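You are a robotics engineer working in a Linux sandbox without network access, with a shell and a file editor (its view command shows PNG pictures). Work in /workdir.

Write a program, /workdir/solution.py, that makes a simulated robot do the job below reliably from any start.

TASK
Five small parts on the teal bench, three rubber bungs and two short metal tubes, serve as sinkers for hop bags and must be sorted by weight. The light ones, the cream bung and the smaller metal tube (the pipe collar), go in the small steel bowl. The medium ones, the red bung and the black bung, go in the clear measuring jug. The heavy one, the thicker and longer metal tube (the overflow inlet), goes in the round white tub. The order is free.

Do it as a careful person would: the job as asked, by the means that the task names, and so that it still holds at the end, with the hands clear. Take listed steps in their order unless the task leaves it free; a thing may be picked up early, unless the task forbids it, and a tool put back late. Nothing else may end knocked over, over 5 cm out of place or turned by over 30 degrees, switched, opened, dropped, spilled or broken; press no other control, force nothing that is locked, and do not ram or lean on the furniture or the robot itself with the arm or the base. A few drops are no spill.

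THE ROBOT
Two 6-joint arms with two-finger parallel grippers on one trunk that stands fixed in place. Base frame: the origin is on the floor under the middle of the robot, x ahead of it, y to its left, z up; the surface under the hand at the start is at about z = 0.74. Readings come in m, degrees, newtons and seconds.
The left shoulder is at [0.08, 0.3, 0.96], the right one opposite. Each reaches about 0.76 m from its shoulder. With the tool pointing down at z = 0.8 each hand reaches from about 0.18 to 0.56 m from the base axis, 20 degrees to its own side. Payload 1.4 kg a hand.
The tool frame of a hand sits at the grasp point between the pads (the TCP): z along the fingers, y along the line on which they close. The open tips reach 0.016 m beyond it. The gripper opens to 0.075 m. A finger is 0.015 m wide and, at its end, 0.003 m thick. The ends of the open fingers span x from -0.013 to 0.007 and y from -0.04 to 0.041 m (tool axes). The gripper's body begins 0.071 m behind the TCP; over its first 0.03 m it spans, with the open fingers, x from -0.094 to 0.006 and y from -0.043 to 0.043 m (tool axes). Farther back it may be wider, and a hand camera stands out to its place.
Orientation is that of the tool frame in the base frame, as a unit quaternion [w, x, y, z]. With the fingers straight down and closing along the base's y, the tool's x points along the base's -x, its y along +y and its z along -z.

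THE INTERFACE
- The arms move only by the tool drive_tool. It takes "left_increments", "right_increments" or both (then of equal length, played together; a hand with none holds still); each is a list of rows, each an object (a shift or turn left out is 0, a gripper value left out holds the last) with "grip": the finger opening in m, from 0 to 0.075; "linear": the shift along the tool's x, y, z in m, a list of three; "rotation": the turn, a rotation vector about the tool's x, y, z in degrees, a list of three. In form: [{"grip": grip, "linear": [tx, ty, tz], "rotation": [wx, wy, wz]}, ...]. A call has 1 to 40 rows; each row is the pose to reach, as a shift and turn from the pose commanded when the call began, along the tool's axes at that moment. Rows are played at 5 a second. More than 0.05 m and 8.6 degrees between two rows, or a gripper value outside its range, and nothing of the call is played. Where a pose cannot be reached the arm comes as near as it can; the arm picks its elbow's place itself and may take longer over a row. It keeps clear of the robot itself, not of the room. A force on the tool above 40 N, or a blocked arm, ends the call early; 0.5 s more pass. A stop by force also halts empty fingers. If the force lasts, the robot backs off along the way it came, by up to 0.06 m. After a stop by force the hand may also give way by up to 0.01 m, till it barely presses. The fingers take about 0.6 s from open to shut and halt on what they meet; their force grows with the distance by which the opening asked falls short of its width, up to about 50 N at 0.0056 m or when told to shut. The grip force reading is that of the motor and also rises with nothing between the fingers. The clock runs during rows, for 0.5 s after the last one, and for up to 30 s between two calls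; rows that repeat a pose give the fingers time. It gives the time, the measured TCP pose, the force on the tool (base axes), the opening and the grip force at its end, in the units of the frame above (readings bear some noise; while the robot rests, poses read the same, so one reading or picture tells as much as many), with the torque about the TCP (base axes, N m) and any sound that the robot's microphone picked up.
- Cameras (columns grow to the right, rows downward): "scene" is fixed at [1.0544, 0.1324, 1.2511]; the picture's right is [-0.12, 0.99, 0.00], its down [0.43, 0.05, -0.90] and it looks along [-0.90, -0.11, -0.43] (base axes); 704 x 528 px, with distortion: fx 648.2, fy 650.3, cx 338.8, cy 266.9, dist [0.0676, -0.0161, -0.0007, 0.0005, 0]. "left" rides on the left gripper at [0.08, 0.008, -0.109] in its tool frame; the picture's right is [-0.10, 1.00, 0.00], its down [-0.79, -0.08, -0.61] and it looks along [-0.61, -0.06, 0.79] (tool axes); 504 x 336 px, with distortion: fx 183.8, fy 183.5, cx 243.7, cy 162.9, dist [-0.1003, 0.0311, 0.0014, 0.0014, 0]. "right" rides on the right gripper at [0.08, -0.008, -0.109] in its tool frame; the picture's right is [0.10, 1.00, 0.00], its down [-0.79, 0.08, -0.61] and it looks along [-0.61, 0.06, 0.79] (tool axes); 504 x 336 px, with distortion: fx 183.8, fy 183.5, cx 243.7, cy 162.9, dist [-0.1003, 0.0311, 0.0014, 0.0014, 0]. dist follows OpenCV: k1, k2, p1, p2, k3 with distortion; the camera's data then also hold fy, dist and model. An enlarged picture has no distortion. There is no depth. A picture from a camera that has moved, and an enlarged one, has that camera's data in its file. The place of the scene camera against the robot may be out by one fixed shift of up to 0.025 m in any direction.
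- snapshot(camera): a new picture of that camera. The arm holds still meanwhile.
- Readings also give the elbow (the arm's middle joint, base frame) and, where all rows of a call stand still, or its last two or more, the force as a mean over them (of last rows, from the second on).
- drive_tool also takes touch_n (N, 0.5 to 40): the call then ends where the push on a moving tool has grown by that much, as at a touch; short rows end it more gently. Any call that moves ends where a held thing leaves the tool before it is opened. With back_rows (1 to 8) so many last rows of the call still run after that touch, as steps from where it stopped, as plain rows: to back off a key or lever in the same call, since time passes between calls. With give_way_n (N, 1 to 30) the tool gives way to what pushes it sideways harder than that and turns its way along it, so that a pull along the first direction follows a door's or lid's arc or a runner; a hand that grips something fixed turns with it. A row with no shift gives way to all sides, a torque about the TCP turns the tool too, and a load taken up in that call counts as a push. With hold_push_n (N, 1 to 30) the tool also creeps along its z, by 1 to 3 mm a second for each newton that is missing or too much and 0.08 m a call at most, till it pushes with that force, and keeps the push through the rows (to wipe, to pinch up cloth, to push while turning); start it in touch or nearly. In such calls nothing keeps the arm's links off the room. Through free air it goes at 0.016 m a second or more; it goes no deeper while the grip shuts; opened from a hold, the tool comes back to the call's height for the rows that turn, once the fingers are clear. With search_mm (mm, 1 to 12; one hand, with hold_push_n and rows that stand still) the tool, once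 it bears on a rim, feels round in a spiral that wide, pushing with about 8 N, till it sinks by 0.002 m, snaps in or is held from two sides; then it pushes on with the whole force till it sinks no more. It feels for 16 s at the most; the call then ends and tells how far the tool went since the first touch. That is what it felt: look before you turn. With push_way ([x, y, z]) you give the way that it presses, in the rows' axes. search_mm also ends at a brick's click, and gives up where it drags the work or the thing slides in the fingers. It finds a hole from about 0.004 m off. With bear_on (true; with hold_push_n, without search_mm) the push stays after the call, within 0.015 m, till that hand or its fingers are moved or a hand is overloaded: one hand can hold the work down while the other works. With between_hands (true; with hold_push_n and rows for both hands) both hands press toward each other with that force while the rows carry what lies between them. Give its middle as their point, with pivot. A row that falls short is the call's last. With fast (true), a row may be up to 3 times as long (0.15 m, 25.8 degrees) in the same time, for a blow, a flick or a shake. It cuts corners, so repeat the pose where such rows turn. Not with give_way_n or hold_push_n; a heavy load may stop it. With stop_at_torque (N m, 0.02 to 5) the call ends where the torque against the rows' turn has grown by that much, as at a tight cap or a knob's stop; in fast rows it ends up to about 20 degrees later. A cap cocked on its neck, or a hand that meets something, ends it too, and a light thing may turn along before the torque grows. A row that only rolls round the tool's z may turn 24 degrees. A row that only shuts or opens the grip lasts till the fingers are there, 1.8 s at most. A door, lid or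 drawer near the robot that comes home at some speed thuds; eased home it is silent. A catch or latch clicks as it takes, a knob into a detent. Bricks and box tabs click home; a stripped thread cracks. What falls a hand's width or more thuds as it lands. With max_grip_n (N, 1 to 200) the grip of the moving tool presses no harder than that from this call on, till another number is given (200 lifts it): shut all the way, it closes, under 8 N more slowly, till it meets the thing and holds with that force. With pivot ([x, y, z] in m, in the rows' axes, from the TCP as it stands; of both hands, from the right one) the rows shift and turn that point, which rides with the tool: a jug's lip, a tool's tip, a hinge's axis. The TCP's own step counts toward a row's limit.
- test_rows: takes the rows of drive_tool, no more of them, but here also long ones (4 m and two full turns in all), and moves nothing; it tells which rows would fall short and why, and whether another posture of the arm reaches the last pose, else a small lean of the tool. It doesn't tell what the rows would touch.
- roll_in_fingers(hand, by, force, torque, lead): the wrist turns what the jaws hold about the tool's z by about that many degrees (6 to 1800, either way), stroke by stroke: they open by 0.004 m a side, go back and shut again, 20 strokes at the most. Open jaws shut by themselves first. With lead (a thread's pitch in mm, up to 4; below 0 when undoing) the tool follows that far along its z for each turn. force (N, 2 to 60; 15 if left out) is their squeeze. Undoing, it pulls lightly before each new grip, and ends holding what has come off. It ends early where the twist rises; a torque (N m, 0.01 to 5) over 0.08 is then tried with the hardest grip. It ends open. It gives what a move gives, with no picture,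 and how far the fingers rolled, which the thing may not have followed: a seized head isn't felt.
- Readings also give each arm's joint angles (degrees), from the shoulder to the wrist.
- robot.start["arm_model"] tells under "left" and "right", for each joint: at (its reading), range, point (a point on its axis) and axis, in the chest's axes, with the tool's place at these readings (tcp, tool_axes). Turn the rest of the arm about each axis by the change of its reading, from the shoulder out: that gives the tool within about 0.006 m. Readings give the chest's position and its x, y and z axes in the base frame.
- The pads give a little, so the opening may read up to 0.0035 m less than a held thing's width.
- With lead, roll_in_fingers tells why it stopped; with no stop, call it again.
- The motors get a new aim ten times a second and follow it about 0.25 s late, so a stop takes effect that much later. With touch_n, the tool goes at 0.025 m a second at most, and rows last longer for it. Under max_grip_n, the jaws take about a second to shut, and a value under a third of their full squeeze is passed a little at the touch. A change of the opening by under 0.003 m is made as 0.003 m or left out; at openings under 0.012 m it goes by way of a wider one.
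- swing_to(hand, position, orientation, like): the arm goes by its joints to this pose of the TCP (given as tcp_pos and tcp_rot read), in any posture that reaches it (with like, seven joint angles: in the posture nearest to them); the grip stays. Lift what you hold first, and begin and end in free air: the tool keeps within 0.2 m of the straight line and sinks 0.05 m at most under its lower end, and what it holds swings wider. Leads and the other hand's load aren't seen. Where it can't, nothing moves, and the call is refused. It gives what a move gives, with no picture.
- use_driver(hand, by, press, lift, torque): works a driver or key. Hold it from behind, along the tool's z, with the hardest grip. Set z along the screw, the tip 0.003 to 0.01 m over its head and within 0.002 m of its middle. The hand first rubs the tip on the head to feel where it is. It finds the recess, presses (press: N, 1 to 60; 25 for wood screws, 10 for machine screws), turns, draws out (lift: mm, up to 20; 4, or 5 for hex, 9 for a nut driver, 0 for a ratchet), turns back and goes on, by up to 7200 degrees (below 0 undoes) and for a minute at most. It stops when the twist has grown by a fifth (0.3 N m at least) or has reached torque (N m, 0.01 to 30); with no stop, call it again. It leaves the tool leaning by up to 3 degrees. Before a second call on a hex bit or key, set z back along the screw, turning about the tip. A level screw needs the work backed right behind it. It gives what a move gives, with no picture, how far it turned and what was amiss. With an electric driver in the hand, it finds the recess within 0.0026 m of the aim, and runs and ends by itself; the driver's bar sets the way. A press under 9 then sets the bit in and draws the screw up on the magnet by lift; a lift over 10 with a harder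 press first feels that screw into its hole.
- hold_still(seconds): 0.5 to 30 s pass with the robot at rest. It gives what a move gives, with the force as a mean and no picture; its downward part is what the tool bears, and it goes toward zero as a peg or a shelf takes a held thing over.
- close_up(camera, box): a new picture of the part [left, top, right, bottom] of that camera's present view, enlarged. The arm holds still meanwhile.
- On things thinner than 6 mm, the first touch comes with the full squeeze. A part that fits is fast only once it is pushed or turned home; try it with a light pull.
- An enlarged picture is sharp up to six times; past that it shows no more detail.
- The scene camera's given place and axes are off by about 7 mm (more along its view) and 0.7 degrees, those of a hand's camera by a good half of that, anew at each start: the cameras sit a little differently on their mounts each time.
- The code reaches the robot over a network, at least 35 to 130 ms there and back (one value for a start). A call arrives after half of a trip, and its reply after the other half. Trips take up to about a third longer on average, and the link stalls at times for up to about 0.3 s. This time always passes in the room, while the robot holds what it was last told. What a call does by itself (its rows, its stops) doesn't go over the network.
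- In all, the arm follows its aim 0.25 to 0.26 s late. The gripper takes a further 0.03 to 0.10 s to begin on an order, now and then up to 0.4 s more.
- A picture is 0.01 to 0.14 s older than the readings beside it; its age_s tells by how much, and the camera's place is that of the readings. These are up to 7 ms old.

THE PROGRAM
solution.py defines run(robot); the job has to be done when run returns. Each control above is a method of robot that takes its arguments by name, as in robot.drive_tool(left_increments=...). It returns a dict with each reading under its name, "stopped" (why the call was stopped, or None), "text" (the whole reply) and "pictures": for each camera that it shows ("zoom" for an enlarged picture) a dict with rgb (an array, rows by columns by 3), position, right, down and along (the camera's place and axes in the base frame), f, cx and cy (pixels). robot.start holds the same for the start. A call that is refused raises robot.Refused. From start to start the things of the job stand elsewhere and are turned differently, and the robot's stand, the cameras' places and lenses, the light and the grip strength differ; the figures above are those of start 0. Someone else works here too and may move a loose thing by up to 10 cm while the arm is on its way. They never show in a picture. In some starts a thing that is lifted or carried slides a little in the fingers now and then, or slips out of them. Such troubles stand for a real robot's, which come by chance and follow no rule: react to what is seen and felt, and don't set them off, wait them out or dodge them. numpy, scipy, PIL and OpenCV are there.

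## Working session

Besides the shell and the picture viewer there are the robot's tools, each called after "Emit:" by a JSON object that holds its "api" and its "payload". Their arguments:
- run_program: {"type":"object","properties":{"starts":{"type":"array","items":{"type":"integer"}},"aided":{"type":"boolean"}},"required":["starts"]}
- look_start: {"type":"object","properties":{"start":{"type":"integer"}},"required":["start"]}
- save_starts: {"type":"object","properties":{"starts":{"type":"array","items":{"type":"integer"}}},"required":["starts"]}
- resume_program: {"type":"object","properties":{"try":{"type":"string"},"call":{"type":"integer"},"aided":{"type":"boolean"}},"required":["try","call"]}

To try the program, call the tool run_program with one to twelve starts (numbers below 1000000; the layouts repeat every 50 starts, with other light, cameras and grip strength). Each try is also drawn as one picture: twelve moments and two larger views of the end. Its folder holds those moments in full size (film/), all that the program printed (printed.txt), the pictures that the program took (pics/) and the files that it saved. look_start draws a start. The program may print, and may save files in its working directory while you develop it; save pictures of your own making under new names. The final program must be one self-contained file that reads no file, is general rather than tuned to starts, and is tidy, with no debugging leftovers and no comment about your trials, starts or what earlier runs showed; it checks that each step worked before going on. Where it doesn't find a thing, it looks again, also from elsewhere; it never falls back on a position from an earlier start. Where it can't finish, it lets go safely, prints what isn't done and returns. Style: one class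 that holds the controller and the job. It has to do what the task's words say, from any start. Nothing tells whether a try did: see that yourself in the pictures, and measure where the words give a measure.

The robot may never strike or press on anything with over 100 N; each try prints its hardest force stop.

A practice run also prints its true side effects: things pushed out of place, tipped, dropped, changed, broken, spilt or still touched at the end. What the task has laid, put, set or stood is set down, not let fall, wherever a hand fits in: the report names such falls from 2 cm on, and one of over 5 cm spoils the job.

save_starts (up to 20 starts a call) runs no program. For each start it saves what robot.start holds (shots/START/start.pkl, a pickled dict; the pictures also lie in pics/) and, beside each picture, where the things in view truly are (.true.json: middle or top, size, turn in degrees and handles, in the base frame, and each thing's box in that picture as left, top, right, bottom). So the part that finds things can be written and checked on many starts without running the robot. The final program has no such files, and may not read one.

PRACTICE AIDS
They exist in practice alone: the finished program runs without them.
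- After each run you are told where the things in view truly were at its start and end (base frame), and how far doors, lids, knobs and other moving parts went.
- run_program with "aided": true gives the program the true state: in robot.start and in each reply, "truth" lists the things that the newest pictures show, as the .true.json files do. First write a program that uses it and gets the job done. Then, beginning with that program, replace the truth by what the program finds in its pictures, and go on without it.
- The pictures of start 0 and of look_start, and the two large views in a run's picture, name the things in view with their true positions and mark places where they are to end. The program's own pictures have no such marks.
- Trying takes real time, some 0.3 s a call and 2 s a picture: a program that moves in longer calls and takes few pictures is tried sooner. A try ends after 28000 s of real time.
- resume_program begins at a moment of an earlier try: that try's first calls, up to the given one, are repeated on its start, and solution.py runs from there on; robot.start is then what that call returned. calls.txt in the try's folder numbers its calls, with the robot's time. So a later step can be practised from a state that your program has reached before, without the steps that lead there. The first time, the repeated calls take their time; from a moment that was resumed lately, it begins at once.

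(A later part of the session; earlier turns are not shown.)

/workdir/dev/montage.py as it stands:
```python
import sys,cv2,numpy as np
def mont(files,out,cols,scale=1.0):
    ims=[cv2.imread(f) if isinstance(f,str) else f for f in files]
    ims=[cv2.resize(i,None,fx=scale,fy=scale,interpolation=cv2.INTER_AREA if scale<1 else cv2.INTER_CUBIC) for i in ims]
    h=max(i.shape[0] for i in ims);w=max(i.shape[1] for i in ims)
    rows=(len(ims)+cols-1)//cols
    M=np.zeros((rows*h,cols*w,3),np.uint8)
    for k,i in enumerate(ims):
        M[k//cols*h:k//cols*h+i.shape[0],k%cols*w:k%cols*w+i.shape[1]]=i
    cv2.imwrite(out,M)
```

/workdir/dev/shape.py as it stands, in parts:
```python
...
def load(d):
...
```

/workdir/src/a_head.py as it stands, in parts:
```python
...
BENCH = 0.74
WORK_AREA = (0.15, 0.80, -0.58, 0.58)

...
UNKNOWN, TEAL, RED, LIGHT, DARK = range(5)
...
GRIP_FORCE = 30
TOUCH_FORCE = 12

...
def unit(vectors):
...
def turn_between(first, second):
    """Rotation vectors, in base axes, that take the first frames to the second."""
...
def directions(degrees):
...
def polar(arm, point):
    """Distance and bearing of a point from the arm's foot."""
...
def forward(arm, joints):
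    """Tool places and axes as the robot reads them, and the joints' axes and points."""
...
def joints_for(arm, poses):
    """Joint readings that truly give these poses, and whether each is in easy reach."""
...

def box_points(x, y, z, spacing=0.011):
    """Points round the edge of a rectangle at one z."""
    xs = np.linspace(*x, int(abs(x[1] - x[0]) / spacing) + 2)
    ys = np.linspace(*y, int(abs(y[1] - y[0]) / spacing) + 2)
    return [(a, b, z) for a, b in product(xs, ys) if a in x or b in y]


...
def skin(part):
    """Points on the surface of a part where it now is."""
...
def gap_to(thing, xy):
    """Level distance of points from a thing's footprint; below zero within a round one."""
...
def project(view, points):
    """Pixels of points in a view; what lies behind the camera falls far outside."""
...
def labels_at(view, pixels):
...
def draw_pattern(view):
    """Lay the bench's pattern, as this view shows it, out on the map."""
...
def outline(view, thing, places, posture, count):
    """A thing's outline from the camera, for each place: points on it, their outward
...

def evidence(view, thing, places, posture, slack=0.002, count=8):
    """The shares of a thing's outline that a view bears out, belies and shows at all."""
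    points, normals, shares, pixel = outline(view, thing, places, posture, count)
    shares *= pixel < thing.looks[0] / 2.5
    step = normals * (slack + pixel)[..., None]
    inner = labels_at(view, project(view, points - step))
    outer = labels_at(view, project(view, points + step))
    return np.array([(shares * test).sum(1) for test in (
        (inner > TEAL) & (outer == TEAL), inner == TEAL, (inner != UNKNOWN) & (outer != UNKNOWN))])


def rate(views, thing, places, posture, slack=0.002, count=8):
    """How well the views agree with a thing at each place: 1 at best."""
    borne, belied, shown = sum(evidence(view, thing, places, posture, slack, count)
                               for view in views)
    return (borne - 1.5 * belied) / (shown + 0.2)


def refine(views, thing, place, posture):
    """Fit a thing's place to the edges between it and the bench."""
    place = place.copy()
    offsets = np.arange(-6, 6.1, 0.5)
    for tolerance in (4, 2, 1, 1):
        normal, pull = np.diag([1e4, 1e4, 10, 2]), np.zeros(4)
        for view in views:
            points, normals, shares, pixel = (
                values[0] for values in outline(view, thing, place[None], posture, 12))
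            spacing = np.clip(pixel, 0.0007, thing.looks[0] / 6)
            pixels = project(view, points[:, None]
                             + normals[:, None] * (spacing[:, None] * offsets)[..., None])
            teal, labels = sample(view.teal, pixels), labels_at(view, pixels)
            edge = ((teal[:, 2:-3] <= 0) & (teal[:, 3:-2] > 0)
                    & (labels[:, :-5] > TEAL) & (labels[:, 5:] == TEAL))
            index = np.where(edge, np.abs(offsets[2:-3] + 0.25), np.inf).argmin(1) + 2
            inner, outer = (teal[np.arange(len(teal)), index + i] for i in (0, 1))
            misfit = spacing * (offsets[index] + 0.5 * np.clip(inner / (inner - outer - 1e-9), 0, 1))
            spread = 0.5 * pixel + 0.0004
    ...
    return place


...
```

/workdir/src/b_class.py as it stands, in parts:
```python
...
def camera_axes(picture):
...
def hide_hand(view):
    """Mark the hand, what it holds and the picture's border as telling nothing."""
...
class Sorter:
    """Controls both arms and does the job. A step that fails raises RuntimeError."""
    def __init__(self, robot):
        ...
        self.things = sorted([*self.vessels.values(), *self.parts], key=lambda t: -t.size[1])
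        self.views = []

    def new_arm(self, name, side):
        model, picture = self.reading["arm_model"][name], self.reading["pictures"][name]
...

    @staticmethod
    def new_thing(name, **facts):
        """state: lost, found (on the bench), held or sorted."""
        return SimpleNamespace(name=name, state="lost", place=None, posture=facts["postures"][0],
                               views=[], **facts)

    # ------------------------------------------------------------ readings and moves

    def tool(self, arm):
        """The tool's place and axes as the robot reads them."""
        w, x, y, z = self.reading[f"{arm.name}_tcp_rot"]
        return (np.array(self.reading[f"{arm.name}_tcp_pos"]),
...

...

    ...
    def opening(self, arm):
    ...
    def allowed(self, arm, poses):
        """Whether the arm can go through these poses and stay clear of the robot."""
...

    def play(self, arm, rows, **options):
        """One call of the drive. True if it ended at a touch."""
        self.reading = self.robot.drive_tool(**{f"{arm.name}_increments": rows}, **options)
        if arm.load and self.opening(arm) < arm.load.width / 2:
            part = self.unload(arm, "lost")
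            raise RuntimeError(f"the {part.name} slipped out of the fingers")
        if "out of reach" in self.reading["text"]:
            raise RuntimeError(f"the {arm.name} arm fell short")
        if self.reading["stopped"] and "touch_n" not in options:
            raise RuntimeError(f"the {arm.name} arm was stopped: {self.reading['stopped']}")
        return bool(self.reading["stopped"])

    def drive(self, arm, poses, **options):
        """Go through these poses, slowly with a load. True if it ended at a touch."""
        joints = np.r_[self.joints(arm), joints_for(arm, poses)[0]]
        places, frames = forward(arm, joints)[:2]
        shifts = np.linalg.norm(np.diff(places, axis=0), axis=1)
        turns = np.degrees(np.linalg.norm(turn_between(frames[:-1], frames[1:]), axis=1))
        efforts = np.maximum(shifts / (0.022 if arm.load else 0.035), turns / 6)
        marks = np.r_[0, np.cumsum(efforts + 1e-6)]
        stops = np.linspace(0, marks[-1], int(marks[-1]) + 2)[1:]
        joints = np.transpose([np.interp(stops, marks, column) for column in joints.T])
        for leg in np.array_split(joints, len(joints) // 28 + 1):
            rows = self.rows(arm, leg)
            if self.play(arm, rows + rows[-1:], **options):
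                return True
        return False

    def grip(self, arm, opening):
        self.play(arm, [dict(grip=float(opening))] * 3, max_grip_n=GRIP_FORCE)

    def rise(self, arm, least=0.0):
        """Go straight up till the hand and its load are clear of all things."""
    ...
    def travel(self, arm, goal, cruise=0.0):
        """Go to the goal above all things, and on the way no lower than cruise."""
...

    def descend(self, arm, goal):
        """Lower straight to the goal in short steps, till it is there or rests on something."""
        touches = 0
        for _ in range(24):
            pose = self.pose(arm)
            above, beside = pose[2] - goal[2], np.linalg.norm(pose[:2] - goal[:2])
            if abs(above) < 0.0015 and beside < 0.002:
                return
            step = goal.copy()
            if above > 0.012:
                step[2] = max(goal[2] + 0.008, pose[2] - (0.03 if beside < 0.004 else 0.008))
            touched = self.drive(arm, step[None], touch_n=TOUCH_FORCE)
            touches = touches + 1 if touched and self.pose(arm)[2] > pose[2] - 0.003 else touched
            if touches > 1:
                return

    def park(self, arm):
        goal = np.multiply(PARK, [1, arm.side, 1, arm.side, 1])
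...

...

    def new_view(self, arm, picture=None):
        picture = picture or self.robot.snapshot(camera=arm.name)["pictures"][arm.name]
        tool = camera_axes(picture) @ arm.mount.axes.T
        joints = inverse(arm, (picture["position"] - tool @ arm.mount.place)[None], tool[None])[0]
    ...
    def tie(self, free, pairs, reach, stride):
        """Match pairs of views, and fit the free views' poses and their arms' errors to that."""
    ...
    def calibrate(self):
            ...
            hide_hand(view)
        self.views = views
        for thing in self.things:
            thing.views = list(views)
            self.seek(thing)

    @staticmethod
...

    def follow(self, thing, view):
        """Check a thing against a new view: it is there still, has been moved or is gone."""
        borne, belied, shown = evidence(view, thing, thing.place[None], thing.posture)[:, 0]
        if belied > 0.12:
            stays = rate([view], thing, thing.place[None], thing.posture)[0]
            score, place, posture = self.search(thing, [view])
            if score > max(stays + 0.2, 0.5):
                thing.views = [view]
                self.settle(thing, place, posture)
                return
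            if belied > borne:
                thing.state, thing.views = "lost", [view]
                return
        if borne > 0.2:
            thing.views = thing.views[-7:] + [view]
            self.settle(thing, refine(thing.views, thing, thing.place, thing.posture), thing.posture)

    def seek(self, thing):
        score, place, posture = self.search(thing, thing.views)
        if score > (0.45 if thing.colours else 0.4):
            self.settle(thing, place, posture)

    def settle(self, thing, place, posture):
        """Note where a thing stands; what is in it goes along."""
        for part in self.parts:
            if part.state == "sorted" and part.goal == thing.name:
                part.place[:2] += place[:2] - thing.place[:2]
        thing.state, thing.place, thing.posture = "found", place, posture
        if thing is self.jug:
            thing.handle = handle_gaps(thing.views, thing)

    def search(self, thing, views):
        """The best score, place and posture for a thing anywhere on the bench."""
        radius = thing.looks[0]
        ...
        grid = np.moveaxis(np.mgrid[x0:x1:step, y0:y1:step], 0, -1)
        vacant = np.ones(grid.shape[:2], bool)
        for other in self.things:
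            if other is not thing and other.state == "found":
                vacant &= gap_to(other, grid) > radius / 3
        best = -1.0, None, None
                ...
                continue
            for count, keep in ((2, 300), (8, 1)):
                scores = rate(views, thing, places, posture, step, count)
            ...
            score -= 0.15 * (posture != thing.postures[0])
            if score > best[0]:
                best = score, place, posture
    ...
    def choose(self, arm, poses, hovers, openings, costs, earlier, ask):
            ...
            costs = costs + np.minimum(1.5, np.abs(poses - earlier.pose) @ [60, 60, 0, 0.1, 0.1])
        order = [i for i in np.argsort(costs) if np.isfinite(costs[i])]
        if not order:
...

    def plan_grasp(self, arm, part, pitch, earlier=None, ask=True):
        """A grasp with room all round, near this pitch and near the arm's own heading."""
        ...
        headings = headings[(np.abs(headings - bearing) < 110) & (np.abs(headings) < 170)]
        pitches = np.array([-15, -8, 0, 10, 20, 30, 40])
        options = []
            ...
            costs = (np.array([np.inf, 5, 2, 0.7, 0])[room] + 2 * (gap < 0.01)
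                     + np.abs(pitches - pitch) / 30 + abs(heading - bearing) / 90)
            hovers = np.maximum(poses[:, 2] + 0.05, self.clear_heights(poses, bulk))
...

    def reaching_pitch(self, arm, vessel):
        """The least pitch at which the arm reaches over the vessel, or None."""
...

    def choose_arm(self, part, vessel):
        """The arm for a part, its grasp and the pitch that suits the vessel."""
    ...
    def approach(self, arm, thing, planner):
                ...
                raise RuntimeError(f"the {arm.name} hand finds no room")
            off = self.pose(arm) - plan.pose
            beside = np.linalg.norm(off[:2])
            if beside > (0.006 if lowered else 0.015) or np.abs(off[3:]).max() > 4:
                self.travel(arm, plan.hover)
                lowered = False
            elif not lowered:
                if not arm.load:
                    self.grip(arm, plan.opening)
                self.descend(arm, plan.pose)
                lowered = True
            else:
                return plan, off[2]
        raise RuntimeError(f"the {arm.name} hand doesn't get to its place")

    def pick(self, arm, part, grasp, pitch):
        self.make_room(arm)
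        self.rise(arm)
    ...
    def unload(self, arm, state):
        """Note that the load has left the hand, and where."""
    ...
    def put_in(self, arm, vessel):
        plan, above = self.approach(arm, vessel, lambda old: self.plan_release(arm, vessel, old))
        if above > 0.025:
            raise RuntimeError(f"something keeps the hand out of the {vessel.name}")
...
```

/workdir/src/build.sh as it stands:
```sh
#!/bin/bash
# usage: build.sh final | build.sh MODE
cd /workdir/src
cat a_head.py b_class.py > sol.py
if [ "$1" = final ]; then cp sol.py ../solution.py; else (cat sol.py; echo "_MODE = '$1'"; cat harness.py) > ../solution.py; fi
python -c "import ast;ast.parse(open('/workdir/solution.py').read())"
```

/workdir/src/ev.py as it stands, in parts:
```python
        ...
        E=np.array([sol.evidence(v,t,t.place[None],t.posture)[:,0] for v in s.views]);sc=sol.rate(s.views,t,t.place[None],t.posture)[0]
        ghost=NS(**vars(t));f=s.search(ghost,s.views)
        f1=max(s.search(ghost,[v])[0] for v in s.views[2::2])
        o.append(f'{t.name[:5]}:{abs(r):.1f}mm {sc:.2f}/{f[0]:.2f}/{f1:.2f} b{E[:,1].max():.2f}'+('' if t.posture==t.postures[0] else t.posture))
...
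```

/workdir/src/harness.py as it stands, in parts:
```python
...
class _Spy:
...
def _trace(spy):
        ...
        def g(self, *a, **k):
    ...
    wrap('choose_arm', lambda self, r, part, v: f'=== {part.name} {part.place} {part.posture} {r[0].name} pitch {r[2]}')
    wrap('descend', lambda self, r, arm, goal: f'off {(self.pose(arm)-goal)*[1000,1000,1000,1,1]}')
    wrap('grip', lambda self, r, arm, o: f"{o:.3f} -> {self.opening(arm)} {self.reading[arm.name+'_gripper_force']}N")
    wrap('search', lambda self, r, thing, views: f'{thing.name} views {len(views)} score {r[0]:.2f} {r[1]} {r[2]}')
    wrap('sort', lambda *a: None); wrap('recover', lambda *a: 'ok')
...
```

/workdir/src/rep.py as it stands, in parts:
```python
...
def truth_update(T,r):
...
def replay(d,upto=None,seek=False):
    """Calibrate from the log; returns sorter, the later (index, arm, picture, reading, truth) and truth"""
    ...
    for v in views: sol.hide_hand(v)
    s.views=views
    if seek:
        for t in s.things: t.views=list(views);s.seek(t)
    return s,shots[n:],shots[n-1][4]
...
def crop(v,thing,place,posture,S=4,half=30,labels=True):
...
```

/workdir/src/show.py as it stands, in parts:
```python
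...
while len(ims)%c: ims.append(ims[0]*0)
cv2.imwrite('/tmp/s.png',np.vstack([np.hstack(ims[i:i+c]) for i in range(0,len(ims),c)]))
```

```bash
cd /workdir/src; export OMP_NUM_THREADS=1 OPENBLAS_NUM_THREADS=1; cat > stats.py <<'E'
from rep import *
rows=[]
for d in sys.argv[1:]:
    s,later,T0=replay(d,seek=True)
    for i,a,p,r,T in later:
        s.reading=r
        v=s.new_view(a,p);sol.draw_pattern(v)
        partners=sorted(s.views,key=lambda old:-np.vdot(old.cover,v.cover))[:4]
        for reach in (9,3): m=s.tie([v],[(v,o) for o in partners],reach,12)
        sol.hide_hand(v)
        n=sum(len(x.rays) for x in m)
        if n>30: s.views.append(v)
        for k,t in enumerate(s.things):
            if np.linalg.norm(T[t.name][:3]-T0[t.name][:3])>0.002: continue
            e=sol.evidence(v,t,t.place[None],t.posture)[:,0]
            if e[2]<0.1: continue
            dist=np.linalg.norm(v.place-np.r_[t.place[:2],0.74]);q=sol.refine([v],t,t.place,t.posture)
            rows.append((k,dist,(v.place[2]-0.74)/dist,*e,np.linalg.norm(q[:2]-t.place[:2])*1000,n,int(d.split('start')[1]),i))
pickle.dump(np.array(rows),open('/tmp/stats.pkl','wb'))
E
python stats.py 011_start1 011_start3 011_start4 011_start5 011_start2; python - <<'E'
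import pickle,numpy as np
R=pickle.load(open('/tmp/stats.pkl','rb'))
for k,n in enumerate('tub bowl jug black red cream inlet collar'.split()):
    print(n)
    for lo,hi in ((0,.2),(.2,.3),(.3,.4),(.4,.5),(.5,.7),(.7,1.01)):
        m=(R[:,0]==k)&(R[:,2]>=lo)&(R[:,2]<hi)&(R[:,7]>30)
        if m.any():
            x=R[m];g=x[x[:,3]>0.2]
            print('  el %.1f-%.1f n%3d borne med %.2f belied p90 %.2f max %.2f (%d,%d) err'%(lo,hi,m.sum(),np.median(x[:,3]),np.percentile(x[:,4],90),x[:,4].max(),*x[x[:,4].argmax(),8:]),np.percentile(g[:,6],[50,90,100]).round(1) if len(g) else '')
print(np.percentile(R[:,7],[0,2,5,10,50]))
E
```

```text
tub
  el 0.0-0.2 n  4 borne med 0.27 belied p90 0.04 max 0.06 (1,162) err [ 4.6  9.  10.1]
  el 0.2-0.3 n 25 borne med 0.18 belied p90 0.00 max 0.00 (1,180) err [3.9 6.  9.6]
  el 0.3-0.4 n 16 borne med 0.24 belied p90 0.00 max 0.00 (1,126) err [4.6 5.6 7.1]
  el 0.4-0.5 n 22 borne med 0.30 belied p90 0.00 max 0.00 (1,44) err [3.6 5.2 6.1]
  el 0.5-0.7 n 22 borne med 0.45 belied p90 0.00 max 0.00 (1,115) err [3.5 4.2 5.3]
  el 0.7-1.0 n 13 borne med 0.43 belied p90 0.00 max 0.00 (1,134) err [2.8 3.5 4. ]
bowl
  el 0.0-0.2 n  5 borne med 0.25 belied p90 0.15 max 0.16 (1,162) err [3.2 4.6 5.1]
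  el 0.2-0.3 n  4 borne med 0.36 belied p90 0.03 max 0.04 (3,141) err [3.3 6.  6.7]
  el 0.3-0.4 n 16 borne med 0.46 belied p90 0.00 max 0.00 (1,206) err [1.9 5.7 6.8]
  el 0.4-0.5 n 23 borne med 0.66 belied p90 0.00 max 0.00 (1,89) err [1.6 2.3 3.1]
  el 0.5-0.7 n 22 borne med 0.84 belied p90 0.00 max 0.00 (1,44) err [0.8 1.2 4.1]
  el 0.7-1.0 n 41 borne med 0.78 belied p90 0.00 max 0.00 (1,62) err [0.5 1.1 2.6]
jug
  el 0.0-0.2 n  2 borne med 0.18 belied p90 0.00 max 0.00 (1,162) err [5.3 5.3 5.3]
  el 0.2-0.3 n 22 borne med 0.13 belied p90 0.00 max 0.01 (2,201) err [1.6 3.7 4.6]
  el 0.3-0.4 n 33 borne med 0.24 belied p90 0.00 max 0.02 (3,92) err [1.3 2.5 3. ]
  el 0.4-0.5 n 19 borne med 0.32 belied p90 0.02 max 0.10 (2,205) err [1.5 2.  2.2]
  el 0.5-0.7 n 40 borne med 0.43 belied p90 0.00 max 0.00 (1,44) err [1.  1.6 3.4]
  el 0.7-1.0 n 27 borne med 0.41 belied p90 0.08 max 0.10 (2,209) err [1.3 2.7 3.6]
black
  el 0.2-0.3 n  1 borne med 0.18 belied p90 0.00 max 0.00 (5,190) err 
  el 0.3-0.4 n  9 borne med 0.26 belied p90 0.03 max 0.13 (5,241) err [3.5 6.1 7.6]
  el 0.4-0.5 n 13 borne med 0.25 belied p90 0.00 max 0.00 (1,58) err [2.  4.4 5.1]
  el 0.5-0.7 n 12 borne med 0.61 belied p90 0.00 max 0.00 (3,54) err [1.5 3.1 3.2]
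  el 0.7-1.0 n 19 borne med 0.66 belied p90 0.00 max 0.00 (1,44) err [0.7 2.  2.6]
red
  el 0.3-0.4 n  6 borne med 0.71 belied p90 0.00 max 0.00 (1,54) err [3.3 3.9 4. ]
  el 0.4-0.5 n 13 borne med 0.97 belied p90 0.00 max 0.00 (1,58) err [2.2 3.4 3.9]
  el 0.5-0.7 n 22 borne med 0.71 belied p90 0.00 max 0.00 (1,79) err [1.2 2.8 3. ]
  el 0.7-1.0 n 22 borne med 0.81 belied p90 0.00 max 0.00 (1,44) err [0.8 1.5 2.4]
cream
  el 0.3-0.4 n  1 borne med 0.33 belied p90 0.00 max 0.00 (4,55) err [6.3 6.3 6.3]
  el 0.5-0.7 n  4 borne med 0.85 belied p90 0.00 max 0.00 (1,54) err [1.1 1.5 1.6]
  el 0.7-1.0 n  7 borne med 1.00 belied p90 0.00 max 0.00 (1,44) err [0.6 2.4 2.7]
inlet
  el 0.0-0.2 n  1 borne med 0.00 belied p90 0.37 max 0.37 (4,55) err 
  el 0.2-0.3 n  8 borne med 0.56 belied p90 0.45 max 0.46 (4,59) err [18.2 21.9 26.8]
  el 0.3-0.4 n  9 borne med 0.72 belied p90 0.30 max 0.36 (4,48) err [11.  13.4 17.3]
  el 0.4-0.5 n  1 borne med 0.43 belied p90 0.18 max 0.18 (5,241) err [1.6 1.6 1.6]
  el 0.5-0.7 n 18 borne med 0.54 belied p90 0.09 max 0.14 (1,126) err [3.1 4.5 7.8]
  el 0.7-1.0 n  6 borne med 0.98 belied p90 0.07 max 0.13 (2,131) err [0.7 1.8 2.3]
collar
  el 0.4-0.5 n  1 borne med 0.30 belied p90 0.04 max 0.04 (4,69) err [7.3 7.3 7.3]
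  el 0.5-0.7 n  6 borne med 0.63 belied p90 0.02 max 0.02 (2,56) err [2.  2.8 3.4]
  el 0.7-1.0 n 18 borne med 0.66 belied p90 0.00 max 0.00 (1,74) err [0.9 1.9 2. ]
[  0.  59.  76. 133. 360.]
```

```bash
cd /workdir/src; python - <<'E'
s=open('b_class.py').read()
def between(s,a,b,new):
    i=s.index(a); j=s.index(b,i); return s[:i]+new+s[j:]
s=between(s,"    def play(self, arm, rows","    def grip(self",'''    def play(self, arm, rows, **options):
        """One call of the drive, checked for a lost load and for a stop."""
        self.reading = self.robot.drive_tool(**{f"{arm.name}_increments": rows}, **options)
        if arm.load and self.opening(arm) < arm.load.width / 2:
            part = self.unload(arm, "lost")
            raise RuntimeError(f"the {part.name} slipped out of the fingers")
        if "out of reach" in self.reading["text"]:
            raise RuntimeError(f"the {arm.name} arm fell short")
        if self.reading["stopped"]:
            raise RuntimeError(f"the {arm.name} arm was stopped: {self.reading['stopped']}")

    def drive(self, arm, poses):
        """Go through these poses with a soft start and stop, and slowly with a load."""
        joints = np.r_[self.joints(arm), joints_for(arm, poses)[0]]
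        places, frames = forward(arm, joints)[:2]
        shifts = np.linalg.norm(np.diff(places, axis=0), axis=1)
        turns = np.c_[np.linalg.norm(turn_between(frames[:-1], frames[1:]), axis=1),
                      np.abs(np.diff(joints, axis=0))].max(1)
        efforts = np.maximum(shifts / (0.03 if arm.load else 0.04), np.degrees(turns) / 7)
        marks = np.r_[0, np.cumsum(efforts + 1e-6)]
        phases = np.linspace(0, np.pi, int(1.6 * marks[-1]) + 2)[1:]
        stops = marks[-1] * (1 - np.cos(phases)) / 2
        joints = np.transpose([np.interp(stops, marks, column) for column in joints.T])
        for leg in np.array_split(joints, len(joints) // 36 + 1):
            rows = self.rows(arm, leg)
            self.play(arm, rows + rows[-1:])

''')
s=between(s,"    def descend(self","    def park(self",'''    def descend(self, arm, goal):
        """Lower straight to the goal in short steps, till it is there or rests on something."""
        for _ in range(int((self.pose(arm)[2] - goal[2]) / 0.008) + 8):
            pose = self.pose(arm)
            above, beside = pose[2] - goal[2], np.linalg.norm(pose[:2] - goal[:2])
            if abs(above) < 0.0015 and beside < 0.002:
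                return
            step = goal.copy()
            step[2] = max(goal[2], pose[2] - (0.012 if beside < 0.004 else 0.004))
            self.drive(arm, step[None])
            if self.reading[f"{arm.name}_force"][2] > TOUCH_FORCE:
                pose = self.pose(arm)
                pose[2] += max(0.002, pose[2] - step[2])
                self.drive(arm, pose[None])
                return

''')
s=between(s,"    def new_view(self","        tool = camera_axes(picture)",'''    def steady_picture(self, arm):
        """A picture of the hand's camera, taken once the arm has stopped swaying."""
        for _ in range(4):
            picture = self.robot.snapshot(camera=arm.name)["pictures"][arm.name]
            tcp, tool = self.tool(arm)
            if np.linalg.norm(picture["position"] - tcp - tool @ arm.mount.place) < 0.0008:
                break
            self.play(arm, [{}] * 3)
        return picture

    def new_view(self, arm, picture=None):
        picture = picture or self.steady_picture(arm)
''')
s=between(s,"    def follow(self","    def settle(self",'''    def follow(self, thing, view):
        """Check a thing against a new view: it is there still, has been moved or is gone."""
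        sight = view.place - np.r_[thing.place[:2], BENCH]
        if unit(sight)[2] < 0.45:
            return
        borne, belied, _ = evidence(view, thing, thing.place[None], thing.posture).sum((1, 2))
        if belied > 0.15:
            stays = rate([view], thing, thing.place[None], thing.posture)[0]
            score, place, posture = self.search(thing, [view], 0.12)
            if score > max(stays + 0.2, 0.5):
                thing.views = [view]
                self.settle(thing, place, posture)
                return
            if belied > borne:
                thing.state, thing.views = "lost", [view]
                return
        if borne > 0.2:
            thing.views = thing.views[-7:] + [view]
            self.settle(thing, refine(thing.views, thing, thing.place, thing.posture), thing.posture)

    def seek(self, thing):
        """Search a lost thing's views, round its last place first."""
        for within in ([] if thing.place is None else [0.12]) + [None] * (len(thing.views) > 2):
            score, place, posture = self.search(thing, thing.views, within)
            if score > 0.45:
                self.settle(thing, place, posture)
                return

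''')
s=s.replace('''    def search(self, thing, views):
        """The best score, place and posture for a thing anywhere on the bench."""''','''    def search(self, thing, views, within):
        """The best score, place and posture for a thing within a distance of its last place,
        or anywhere. What the first survey already showed elsewhere is something else."""''')
s=s.replace('''        vacant = np.ones(grid.shape[:2], bool)
''','''        vacant = np.ones(grid.shape[:2], bool)
        if within:
            vacant &= np.linalg.norm(grid - thing.place[:2], axis=-1) < within
''')
s=between(s,"            for count, keep in ((2, 300)","            if score > best[0]:",'''            rough = rate(views, thing, places, posture, step, 2)
            places = places[np.argsort(-rough)[:300]]
            doubts = np.full(len(places), 0.1 * (posture != thing.postures[0]))
            if thing.origin is not None:
                doubts += (np.maximum(0, rate(self.survey, thing, places, posture, step))
                           * (np.linalg.norm(places[:, :2] - thing.origin, axis=1) > thing.size[1]))
            chosen = np.argmax(rate(views, thing, places, posture, step) - doubts)
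            place = refine(views, thing, places[chosen], posture)
            score = rate(views, thing, place[None], posture)[0] - doubts[chosen]
''')
s=s.replace('''        self.views = views
        for thing in self.things:
            thing.views = list(views)
            self.seek(thing)
''','''        self.survey, self.views = views, list(views)
        for thing in self.things:
            thing.views = list(views)
            self.seek(thing)
            if thing.state == "found":
                thing.origin = thing.place[:2].copy()
''')
s=s.replace("        self.views = []\n\n    def new_arm","        self.survey, self.views = [], []\n\n    def new_arm")
s=s.replace('''state="lost", place=None, posture=facts["postures"][0],
                               views=[], **facts)''','''state="lost", place=None, origin=None,
                               posture=facts["postures"][0], views=[], **facts)''')
s=between(s,"        order = [i for i in np.argsort(costs)","    def plan_grasp(",'''        feasible = np.flatnonzero(np.isfinite(costs))
        if not len(feasible):
            return None
        poses, tops = poses[feasible], poses[feasible]
        tops[:, 2] = hovers[feasible]
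        costs = costs[feasible] + np.maximum(strain(arm, poses), strain(arm, tops + [0, 0, 0.01, 0, 0]))
        for k in np.argsort(costs)[:min(25, np.isfinite(costs).sum())]:
            if not ask or self.allowed(arm, np.linspace(tops[k], poses[k], 4)):
                return SimpleNamespace(pose=poses[k], hover=tops[k], opening=openings[feasible[k]],
                                       cost=costs[k])
        return None

''')
s=s.replace("pitches = np.array([-15, -8, 0, 10, 20, 30, 40])","pitches = np.array([-25, -15, -8, 0, 10, 20, 30, 38, 44, 50, 55])")
s=s.replace('''+ np.abs(pitches - pitch) / 30 + abs(heading - bearing) / 90)''','''+ np.abs(pitches - pitch) / 30 + 0.2 * np.maximum(0, pitches - 40)
                     + abs(heading - bearing) / 90)''')
s=between(s,"    def reaching_pitch(","    def choose_arm(",'''    @staticmethod
    def reaching_pitch(arm, vessel):
        """The pitch at which the arm best reaches over the vessel, or None."""
        distance, bearing = polar(arm, vessel.place)
        spot = arm.foot[:2] + (distance - 0.005) * directions(bearing)
        poses = np.array([(*spot, BENCH + vessel.size[2] + 0.075, bearing, pitch)
                          for pitch in range(0, 56, 5)])
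        costs = strain(arm, poses) + poses[:, 4] / 50
        return poses[costs.argmin(), 4] if np.isfinite(costs.min()) else None

''')
s=between(s,"            off = self.pose(arm) - plan.pose","    def pick(",'''            off = self.pose(arm) - plan.pose
            astray = (np.linalg.norm(off[:2]) > (0.006 if lowered else 0.015)
                      or np.abs(off[3:]).max() > 4)
            if lowered and not astray:
                return plan, off[2]
            self.rise(arm)
            if not arm.load and abs(self.opening(arm) - plan.opening) > 0.003:
                self.grip(arm, plan.opening)
            lowered = not astray and self.pose(arm)[2] < plan.hover[2] + 0.03
            if lowered:
                self.descend(arm, plan.pose)
            else:
                self.travel(arm, plan.hover)
        raise RuntimeError(f"the {arm.name} hand doesn't get to its place")

''')
s=s.replace("if above > 0.025:","if above > 0.035:")
open('b_class.py','w').write(s)
s=open('a_head.py').read()
s=s.replace("TOUCH_FORCE = 12","TOUCH_FORCE = 6.5")
s=s.replace('''def box_points(''','''def strain(arm, poses):
    """A cost for poses with a straight elbow, at which the arm sways; infinite out of reach."""
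    joints, reached = joints_for(arm, poses)
    return np.where(reached, np.maximum(0, 70 - np.degrees(joints[:, 2])) ** 2 / 300, np.inf)


def box_points(''')
s=between(s,"def evidence(","def refine(",'''def evidence(view, thing, places, posture, slack=0.002, count=8):
    """The shares of a thing's outline that a view bears out, belies and shows at all:
    for each place, at the foot, at the head and on both flanks."""
    points, normals, shares, pixel = outline(view, thing, places, posture, count)
    shares *= pixel < thing.looks[0] / 2.5
    step = normals * (slack + pixel)[..., None]
    inner = labels_at(view, project(view, points - step))
    outer = labels_at(view, project(view, points + step))
    tests = (inner > TEAL) & (outer == TEAL), inner == TEAL, (inner != UNKNOWN) & (outer != UNKNOWN)
    return (shares * tests).reshape(3, -1, 4, count).sum(-1)


def rate(views, thing, places, posture, slack=0.002, count=8):
    """How well the views agree with a thing at each place: 1 at best."""
    borne, belied, shown = sum(evidence(view, thing, places, posture, slack, count)
                               for view in views)
    open_end = ((shown - borne) / (shown + 0.02))[:, :2].max(1) * (posture == "lying")
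    return (borne - 1.5 * belied).sum(1) / (shown.sum(1) + 0.2) - 0.25 * open_end


''')
open('a_head.py','w').write(s)
h=open('harness.py').read()
h=h.replace("lambda self, r, thing, views: f'{thing.name} views {len(views)}","lambda self, r, thing, views, within: f'{thing.name} views {len(views)} within {within}")
h=h.replace("f'off {(self.pose(arm)-goal)*[1000,1000,1000,1,1]}'","f'off {((self.pose(arm)-goal)*[1000,1000,1000,1,1]).round(1)} F {self.reading[arm.name+\"_force\"]} elbow {self.reading[arm.name+\"_joint angles\"][3]}'")
open('harness.py','w').write(h)
r=open('rep.py').read()
r=r.replace("    s.views=views\n","    s.views=list(views);s.survey=views\n").replace("t.views=list(views);s.seek(t)","t.views=list(views);s.seek(t);t.origin=None if t.place is None else t.place[:2].copy()").replace("posture)[:,0]","posture).sum((1,2))")
open('rep.py','w').write(r)
r=open('ev.py').read()
r=r.replace("t.posture)[:,0]","t.posture).sum((1,2))").replace("ghost=NS(**vars(t));f=s.search(ghost,s.views)","ghost=NS(**vars(t));ghost.origin=None;f=s.search(ghost,s.views,None);ghost.origin=t.origin").replace("s.search(ghost,[v])","s.search(ghost,[v],None)").replace("s.views[2::2]","s.views[2::3]")
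open('ev.py','w').write(r)
E
./build.sh work; export OMP_NUM_THREADS=1 OPENBLAS_NUM_THREADS=1; (python ev.py 011_start0 011_start1 011_start2 > /tmp/e1 &  python ev.py 011_start4 011_start5 009_start8 009_start9 >/tmp/e2; wait); cat /tmp/e1 /tmp/e2; ls ../shots | tr '\n' ' '; ls ../shots/0 ../shots/0/pics; python -c "
import json;d=json.load(open('/workdir/shots/0/pics/000_scene.true.json'));print(str(d)[:900])"
```

```text
011_start0 scale 1.0078 yaw 0.18 shift (0.4-1.1j) lost [] handle 100.0 [ 15 100] tips [2, 2]
    white:0.9mm 0.69/0.05/0.31 b0.00 | steel:1.2mm 0.95/0.06/0.35 b0.00 | measu:2.3mm 0.67/-0.05/0.23 b0.00 | black:2.8mm 0.63/0.48/0.58 b0.12lying | red b:0.9mm 0.63/0.38/0.65 b0.00 | cream:0.4mm 0.96/0.37/0.58 b0.00 | overf:0.2mm 0.89/0.48/0.70 b0.03 | pipe :0.6mm 0.93/0.66/0.64 b0.01
011_start1 scale 1.0048 yaw -0.11 shift (-0.2-1.4j) lost [] handle 67.0 [60 65 70] tips [2, 2]
    white:0.5mm 0.68/0.23/0.34 b0.00 | steel:0.5mm 0.97/-0.00/0.47 b0.00 | measu:2.6mm 0.77/0.20/0.41 b0.00 | black:0.3mm 0.97/0.36/0.61 b0.00 | red b:0.3mm 0.97/0.33/0.34 b0.00 | cream:0.9mm 0.94/0.30/0.43 b0.00 | overf:0.1mm 0.93/-0.04/0.58 b0.03 | pipe :0.1mm 0.96/0.65/0.63 b0.01
011_start2 scale 1.0065 yaw -0.06 shift (0.4-0.6j) lost [] handle 179.0 [-180] tips [1, 2]
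    white:0.7mm 0.76/-0.10/0.34 b0.00 | steel:0.6mm 0.96/0.04/0.38 b0.00 | measu:3.2mm 0.72/0.08/0.17 b0.00 | black:0.3mm 0.96/0.27/0.44 b0.00 | red b:0.6mm 0.91/0.33/0.52 b0.00 | cream:0.5mm 0.93/0.37/0.42 b0.00 | overf:0.4mm 0.91/0.43/0.50 b0.04 | pipe :0.4mm 0.94/0.25/0.78 b0.04
011_start4 scale 1.0063 yaw 0.36 shift (0.2-1.2j) lost [] handle -101.0 [   5   10   15   25   30   35   40   45   55 -105 -100] tips [2, 2]
    white:0.6mm 0.82/-0.00/0.26 b0.00 | steel:0.6mm 0.96/0.04/0.42 b0.00 | measu:2.4mm 0.68/0.17/0.22 b0.00 | black:0.8mm 0.59/0.25/0.46 b0.00 | red b:0.5mm 0.79/0.30/0.38 b0.00 | cream:0.7mm 0.98/0.27/0.35 b0.00 | overf:0.8mm 0.94/0.65/0.64 b0.02 | pipe :0.4mm 0.94/0.46/0.58 b0.03
011_start5 scale 1.0056 yaw 0.04 shift (-0.3-0.9j) lost [] handle 8.0 [ 0  5 10 15] tips [2, 2]
    white:1.6mm 0.66/0.25/0.31 b0.00 | steel:1.1mm 0.97/-0.16/0.45 b0.00 | measu:1.6mm 0.73/0.16/0.46 b0.00 | black:0.5mm 0.95/0.27/0.40 b0.00 | red b:0.5mm 0.97/0.30/0.28 b0.00 | cream:0.7mm 0.98/0.19/0.43 b0.00 | overf:0.5mm 0.95/0.22/0.54 b0.02 | pipe :0.2mm 0.95/0.70/0.47 b0.02
009_start8 scale 1.0041 yaw -0.01 shift (1-1j) lost [] handle 0.0 [  0   5  10  20 -10  -5] tips [2, 2]
    white:1.1mm 0.75/0.13/0.30 b0.00 | steel:0.5mm 0.96/0.00/0.42 b0.00 | measu:2.9mm 0.68/0.30/0.27 b0.00 | black:0.8mm 0.56/0.30/0.55 b0.00 | red b:0.3mm 0.98/0.31/0.83 b0.00 | cream:0.5mm 0.97/0.22/0.41 b0.00 | overf:1.4mm 0.92/0.36/0.46 b0.03 | pipe :0.6mm 0.95/0.69/0.48 b0.01
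009_start9 scale 1.0034 yaw 0.09 shift (0.7-0.8j) lost [] handle 60.0 [60 65 70] tips [2, 2]
    white:1.8mm 0.68/0.09/0.39 b0.00 | steel:1.4mm 0.78/0.10/0.50 b0.00 | measu:2.8mm 0.73/0.09/0.22 b0.00 | black:0.5mm 0.80/0.33/0.43 b0.00 | red b:0.1mm 0.97/0.25/0.71 b0.00 | cream:0.3mm 0.97/0.30/0.50 b0.00 | overf:1.0mm 0.93/0.27/0.71 b0.03 | pipe :0.6mm 0.97/0.59/0.46 b0.00
0 1 10 11 12 13 14 15 16 17 18 19 2 20 21 22 23 24 25 26 27 28 29 3 4 5 6 7 8 9 ../shots/0:
pics
start.pkl

../shots/0/pics:
000_left.json
000_left.png
000_left.true.json
000_right.json
000_right.png
000_right.true.json
000_scene.json
000_scene.png
000_scene.true.json
{'time_s': 0.0, 'things': [{'name': 'pipe collar', 'centre': [0.31, 0.27, 0.749], 'size': [0.018, 0.017, 0.045], 'yaw': -90.0, 'tilt': 90, 'foot_top_z': [0.736, 0.761], 'box': [514, 363, 533, 393]}, {'name': 'weighing bowl', 'centre': [0.445, 0.331, 0.763], 'size': [0.12, 0.117, 0.046], 'yaw': -166.0, 'tilt': 0, 'foot_top_z': [0.74, 0.786], 'box': [544, 392, 664, 479]}, {'name': 'rubber bung', 'centre': [0.327, 0.199, 0.754], 'size': [0.036, 0.036, 0.028], 'yaw': 122.0, 'tilt': 0, 'foot_top_z': [0.74, 0.768], 'box': [456, 361, 485, 393]}, {'name': 'rubber bung', 'centre': [0.197, -0.086, 0.754], 'size': [0.042, 0.042, 0.028], 'yaw': -31.0, 'tilt': 0, 'foot_top_z': [0.74, 0.768], 'box': [263, 301, 290, 328]}, {'name': 'measuring jug', 'centre': [0.523, 0.073, 0.812], 'size': [0.173, 0.12, 0.145], 'yaw': 100.0, 'tilt': 0, 'foot_top_z': [0.74, 0.885], 'handles': [[0.509, 0.153, 0.82]], 'box
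```

```bash
cd /workdir/src; export OMP_NUM_THREADS=1 OPENBLAS_NUM_THREADS=1; grep "search black" ../runs/011_start0/trace.txt | head -3; cat > t1.py <<'E'
from rep import *
s,later,T=replay('011_start0',seek=True)
t=thing(s,'black');print(t.place,t.posture,T[t.name])
p=np.r_[T[t.name][:2],0]
q=sol.refine(s.views,t,p,'upright');print(q,sol.rate(s.views,t,np.array([p,q]),'upright'))
ims=[crop(v,t,q,'upright')[0] for v in s.views if sol.evidence(v,t,q[None],'upright').sum((1,2))[2]>0.1]
mont(ims,'/tmp/s.png',6,0.8)
E
python t1.py
```

```text
[ 40 t=  38.5] search black bung views 14 score 0.55 [  0.273   0.109 238.791] lying (4.3s)
[ 55 t=  73.6] search black bung views 1 score 0.71 [0.273 0.106 0.   ] upright (0.0s)
[  0.273   0.109 238.791] lying [ 0.272  0.108  0.754 48.   ]
[0.272 0.107 0.   ] [0.947 0.944]
```

View /tmp/s.png

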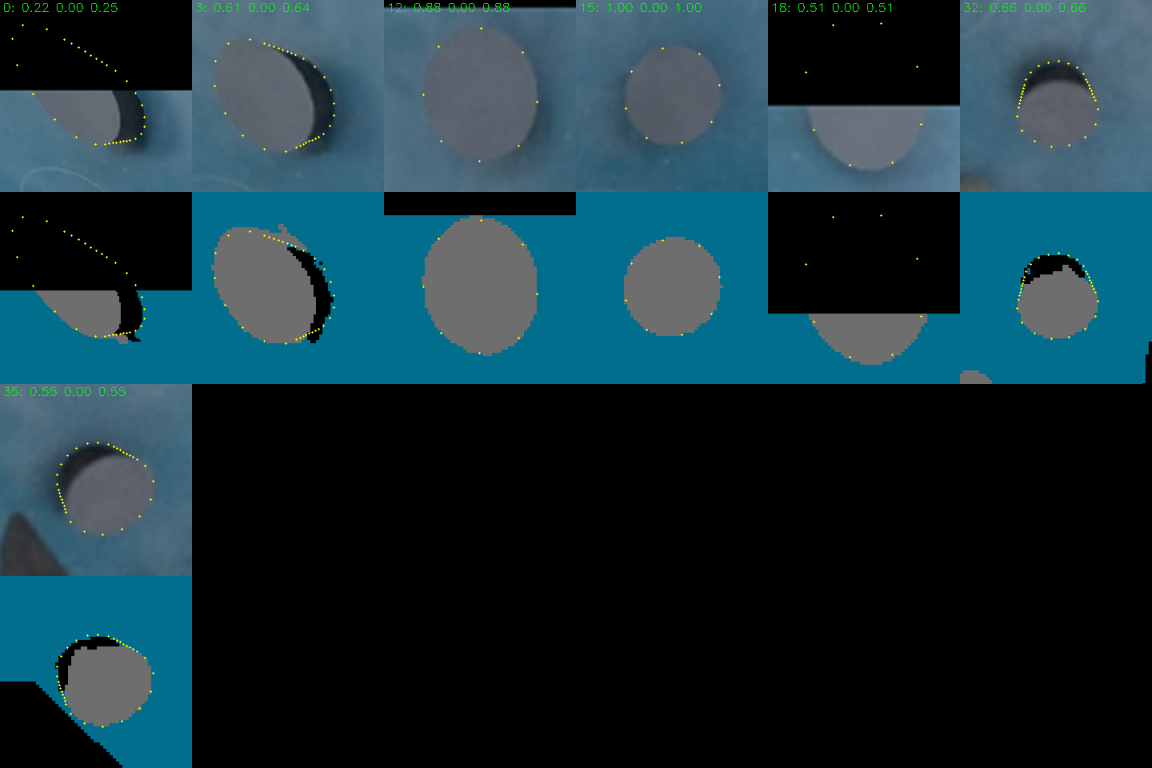

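```bash
cd /workdir/src; export OMP_NUM_THREADS=1 OPENBLAS_NUM_THREADS=1; cat > t1.py <<'E'
from rep import *
s,later,T=replay('011_start0',seek=True)
t=thing(s,'black');t.state='lost'
p=np.r_[T[t.name][:2],0]
orig=sol.rate
def r(views,thing,places,posture,slack=0.002,count=8):
    x=orig(views,thing,places,posture,slack,count)
    if posture=='upright':
        d=np.linalg.norm(places[:,:2]-p[:2],axis=1);i=d.argmin();print(count,len(places),d[i],x[i],(x>x[i]).sum(),x.max(),places[x.argmax()])
    return x
sol.rate=r
t.origin=None;print(s.search(t,s.views,None))
for c in (2,3,4): print(c,orig(s.views,t,p[None],'upright',0.003,c))
E
python t1.py
```

```text
2 3702 0.0014142135623730276 0.15942757643149352 444 0.5095131656708937 [ 0.792 -0.379  0.   ]
8 300 0.12210241602851275 0.2766263696009248 155 0.5450731037754335 [ 0.786 -0.382  0.   ]
8 1 0.7118628451428497 0.483239166312585 0 0.483239166312585 [ 0.788 -0.383  0.   ]
(np.float64(0.5255866801269918), array([  0.273,   0.109, 238.791]), 'lying')
2 [0.196]
3 [0.855]
4 [0.945]
```

```bash
cd /workdir/src; export OMP_NUM_THREADS=1 OPENBLAS_NUM_THREADS=1; sed -i 's/rough = rate(views, thing, places, posture, step, 2)/rough = rate(views, thing, places, posture, step, 4)/' b_class.py; sed -i 's/WORK_AREA = (0.15, 0.80, -0.58, 0.58)/WORK_AREA = (0.15, 0.76, -0.58, 0.58)/' a_head.py; ./build.sh work
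cat > cover.py <<'E'
from rep import *
import json,glob
def layout(n):
    st=pickle.load(open(f'/workdir/shots/{n}/start.pkl','rb'));T={}
    for f in glob.glob(f'/workdir/shots/{n}/pics/*.true.json'): truth_update(T,{'truth':json.load(open(f))['things']})
    s=sol.Sorter(NS(start=st,test_rows=lambda **k:{'text':''}))
    for t in s.things:
        if t.name not in T: return None
        t.state='found';t.place=np.r_[T[t.name][:2],T[t.name][3]+90]
    b=np.arange(0,360,5);s.jug.handle=np.maximum(0,np.abs((b-T['measuring jug'][3]+180)%360-180)-5)
    s.T=T
    return s
def gaps(s,p):
    sk=sol.skin(p)[:,:2];g={}
    for o in s.things:
        if o is not p: g[o.name]=sol.gap_to(o,sk).min()
    h=s.jug.place[:2]+np.outer([0.07,0.08,0.092],sol.directions(s.T['measuring jug'][3]))
    g['handle']=np.linalg.norm(sk[:,None]-h,axis=-1).min()-0.008
    return g
if __name__=='__main__':
    rng=np.random.default_rng(int(sys.argv[1]));res=[]
    for n in range(int(sys.argv[1]),30,2):
        s=layout(n)
        if s is None: print(n,'incomplete');continue
        o=[]
        for p in s.parts:
            v=s.vessels[p.goal]
            try:
                arm,g,pitch=s.choose_arm(p,v);o.append(f"{arm.name[0]} c{g.cost:.1f} p{g.pose[4]:.0f}/{s.reaching_pitch(arm,v)}")
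            except RuntimeError: o.append('NONE')
        print(n,' | '.join(o),flush=True)
        for p in s.parts:
            p0=p.place.copy()
            for k in range(6):
                p.place=p0+np.r_[rng.uniform(0.04,0.1)*sol.directions(rng.uniform(0,360)),rng.uniform(-20,20)]
                g=gaps(s,p);name=min(g,key=g.get)
                if g[name]<0.004 or p.place[0]<s.T['pipe collar'][0]-0.125: continue
                try: arm,gr,pitch=s.choose_arm(p,s.vessels[p.goal]);c=gr.cost;relay=s.reaching_pitch(arm,s.vessels[p.goal]) is None
                except RuntimeError: c=np.inf;relay=False
                res.append((n,p.name,p.place.copy(),name,g[name],c,relay))
            p.place=p0;p.state='held'
    pickle.dump(res,open(f'/tmp/cover{sys.argv[1]}.pkl','wb'))
E
cat > coversum.py <<'E'
import pickle,numpy as np
np.set_printoptions(suppress=True,precision=3)
R=pickle.load(open('/tmp/cover0.pkl','rb'))+pickle.load(open('/tmp/cover1.pkl','rb'))
print(len(R),'none',sum(np.isinf(r[5]) for r in R),'relay',sum(r[6] for r in R),'tight',sum(5<r[5]<np.inf for r in R))
for r in R:
    if np.isinf(r[5]): print(r[0],r[1],r[2],r[3],round(r[4]*1000))
E
(python cover.py 0 >/tmp/e1 & python cover.py 1 > /tmp/e2; wait); cat /tmp/e1 /tmp/e2 | sort -n; python coversum.py
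```

```text
0 l c0.2 p20/0.0 | l c0.2 p10/0.0 | r c0.5 p10/10.0 | l c0.2 p10/35.0 | l c1.1 p0/35.0
1 l c0.2 p20/10.0 | l c0.4 p20/10.0 | r c0.1 p20/20.0 | r c0.2 p20/45.0 | r c0.2 p20/45.0
2 l c0.5 p30/0.0 | l c0.4 p10/0.0 | r c1.1 p10/0.0 | r c0.2 p20/35.0 | r c0.5 p30/35.0
3 l c0.5 p0/5.0 | l c0.2 p20/5.0 | r c0.3 p20/20.0 | l c0.2 p20/45.0 | l c0.2 p20/45.0
4 l c0.5 p30/0.0 | l c0.3 p20/0.0 | r c0.7 p30/5.0 | l c0.3 p10/40.0 | l c0.3 p20/40.0
5 l c0.2 p30/25.0 | l c0.4 p30/25.0 | r c0.4 p30/20.0 | r c0.6 p30/40.0 | r c0.2 p20/40.0
6 l c0.2 p10/0.0 | l c0.2 p10/0.0 | r c1.2 p10/10.0 | l c0.2 p20/25.0 | l c1.3 p0/25.0
7 l c0.6 p30/35.0 | l c0.6 p20/35.0 | r c0.4 p20/25.0 | l c0.2 p20/50.0 | l c0.2 p10/50.0
8 l c0.6 p30/5.0 | l c0.2 p10/5.0 | r c0.5 p20/15.0 | l c0.5 p10/40.0 | l c0.2 p10/40.0
9 l c0.0 p20/20.0 | l c0.1 p20/20.0 | r c1.5 p10/25.0 | l c0.2 p10/30.0 | l c0.2 p20/30.0
10 l c0.6 p10/15.0 | l c2.7 p30/15.0 | r c0.4 p20/15.0 | l c0.4 p20/40.0 | r c0.5 p30/40.0
11 incomplete
12 l c0.4 p10/0.0 | l c0.3 p20/0.0 | r c0.4 p20/15.0 | l c1.0 p38/40.0 | l c0.2 p20/40.0
13 l c0.2 p10/0.0 | l c0.2 p20/0.0 | r c0.3 p20/20.0 | l c0.2 p20/45.0 | l c0.2 p20/45.0
14 l c0.2 p30/25.0 | l c0.3 p30/25.0 | r c1.4 p30/10.0 | r c0.4 p20/45.0 | r c0.4 p20/45.0
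15 l c0.4 p10/15.0 | l c0.2 p20/15.0 | r c0.8 p30/10.0 | l c0.2 p10/35.0 | l c0.2 p20/35.0
16 l c0.0 p20/20.0 | l c0.2 p20/20.0 | r c0.2 p20/20.0 | l c0.2 p20/35.0 | l c0.2 p20/35.0
17 l c0.2 p30/35.0 | l c0.2 p38/35.0 | r c0.4 p30/25.0 | l c0.2 p10/50.0 | l c0.2 p20/50.0
18 l c0.0 p20/20.0 | l c0.1 p20/20.0 | r c0.4 p20/25.0 | l c0.2 p10/45.0 | l c0.2 p20/45.0
19 l c0.0 p20/20.0 | l c0.3 p20/20.0 | r c0.3 p20/5.0 | r c0.2 p10/30.0 | r c0.9 p0/30.0
20 l c0.2 p30/25.0 | l c0.3 p30/25.0 | r c0.4 p30/25.0 | l c0.4 p10/45.0 | r c0.2 p20/55.0
21 l c0.2 p20/15.0 | l c0.3 p10/15.0 | r c0.2 p20/20.0 | l c0.2 p10/45.0 | l c0.2 p10/45.0
22 l c1.5 p38/0.0 | l c0.6 p30/0.0 | r c0.8 p30/15.0 | l c0.3 p20/35.0 | l c0.2 p10/35.0
23 l c0.0 p30/30.0 | l c0.1 p30/30.0 | r c0.8 p30/10.0 | l c0.2 p20/50.0 | l c0.2 p20/50.0
24 l c0.0 p30/30.0 | l c0.1 p30/30.0 | r c0.4 p30/25.0 | l c1.9 p38/55.0 | l c0.2 p20/55.0
25 l c0.2 p10/5.0 | l c0.4 p10/5.0 | r c0.4 p10/10.0 | r c0.2 p10/35.0 | l c0.2 p10/35.0
26 l c0.1 p38/40.0 | l c0.2 p38/40.0 | r c0.5 p30/20.0 | l c0.2 p20/50.0 | r c0.2 p20/55.0
27 l c0.6 p10/5.0 | l c0.3 p20/5.0 | r c0.4 p20/15.0 | l c1.9 p38/45.0 | l c0.2 p20/45.0
28 l c0.3 p20/20.0 | l c0.2 p20/20.0 | r c0.7 p30/0.0 | l c0.2 p10/40.0 | l c0.2 p20/40.0
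29 l c0.2 p38/35.0 | l c0.2 p38/35.0 | r c0.2 p20/20.0 | l c0.2 p20/45.0 | l c0.2 p20/45.0
666 none 4 relay 1 tight 14
4 pipe collar [ 0.431  0.264 -4.196] steel bowl 7
4 overflow inlet [ 0.259 -0.174 16.505] red bung 13
12 overflow inlet [ 0.33  -0.15  17.102] red bung 6
5 black bung [  0.518  -0.156 118.905] measuring jug 10
```

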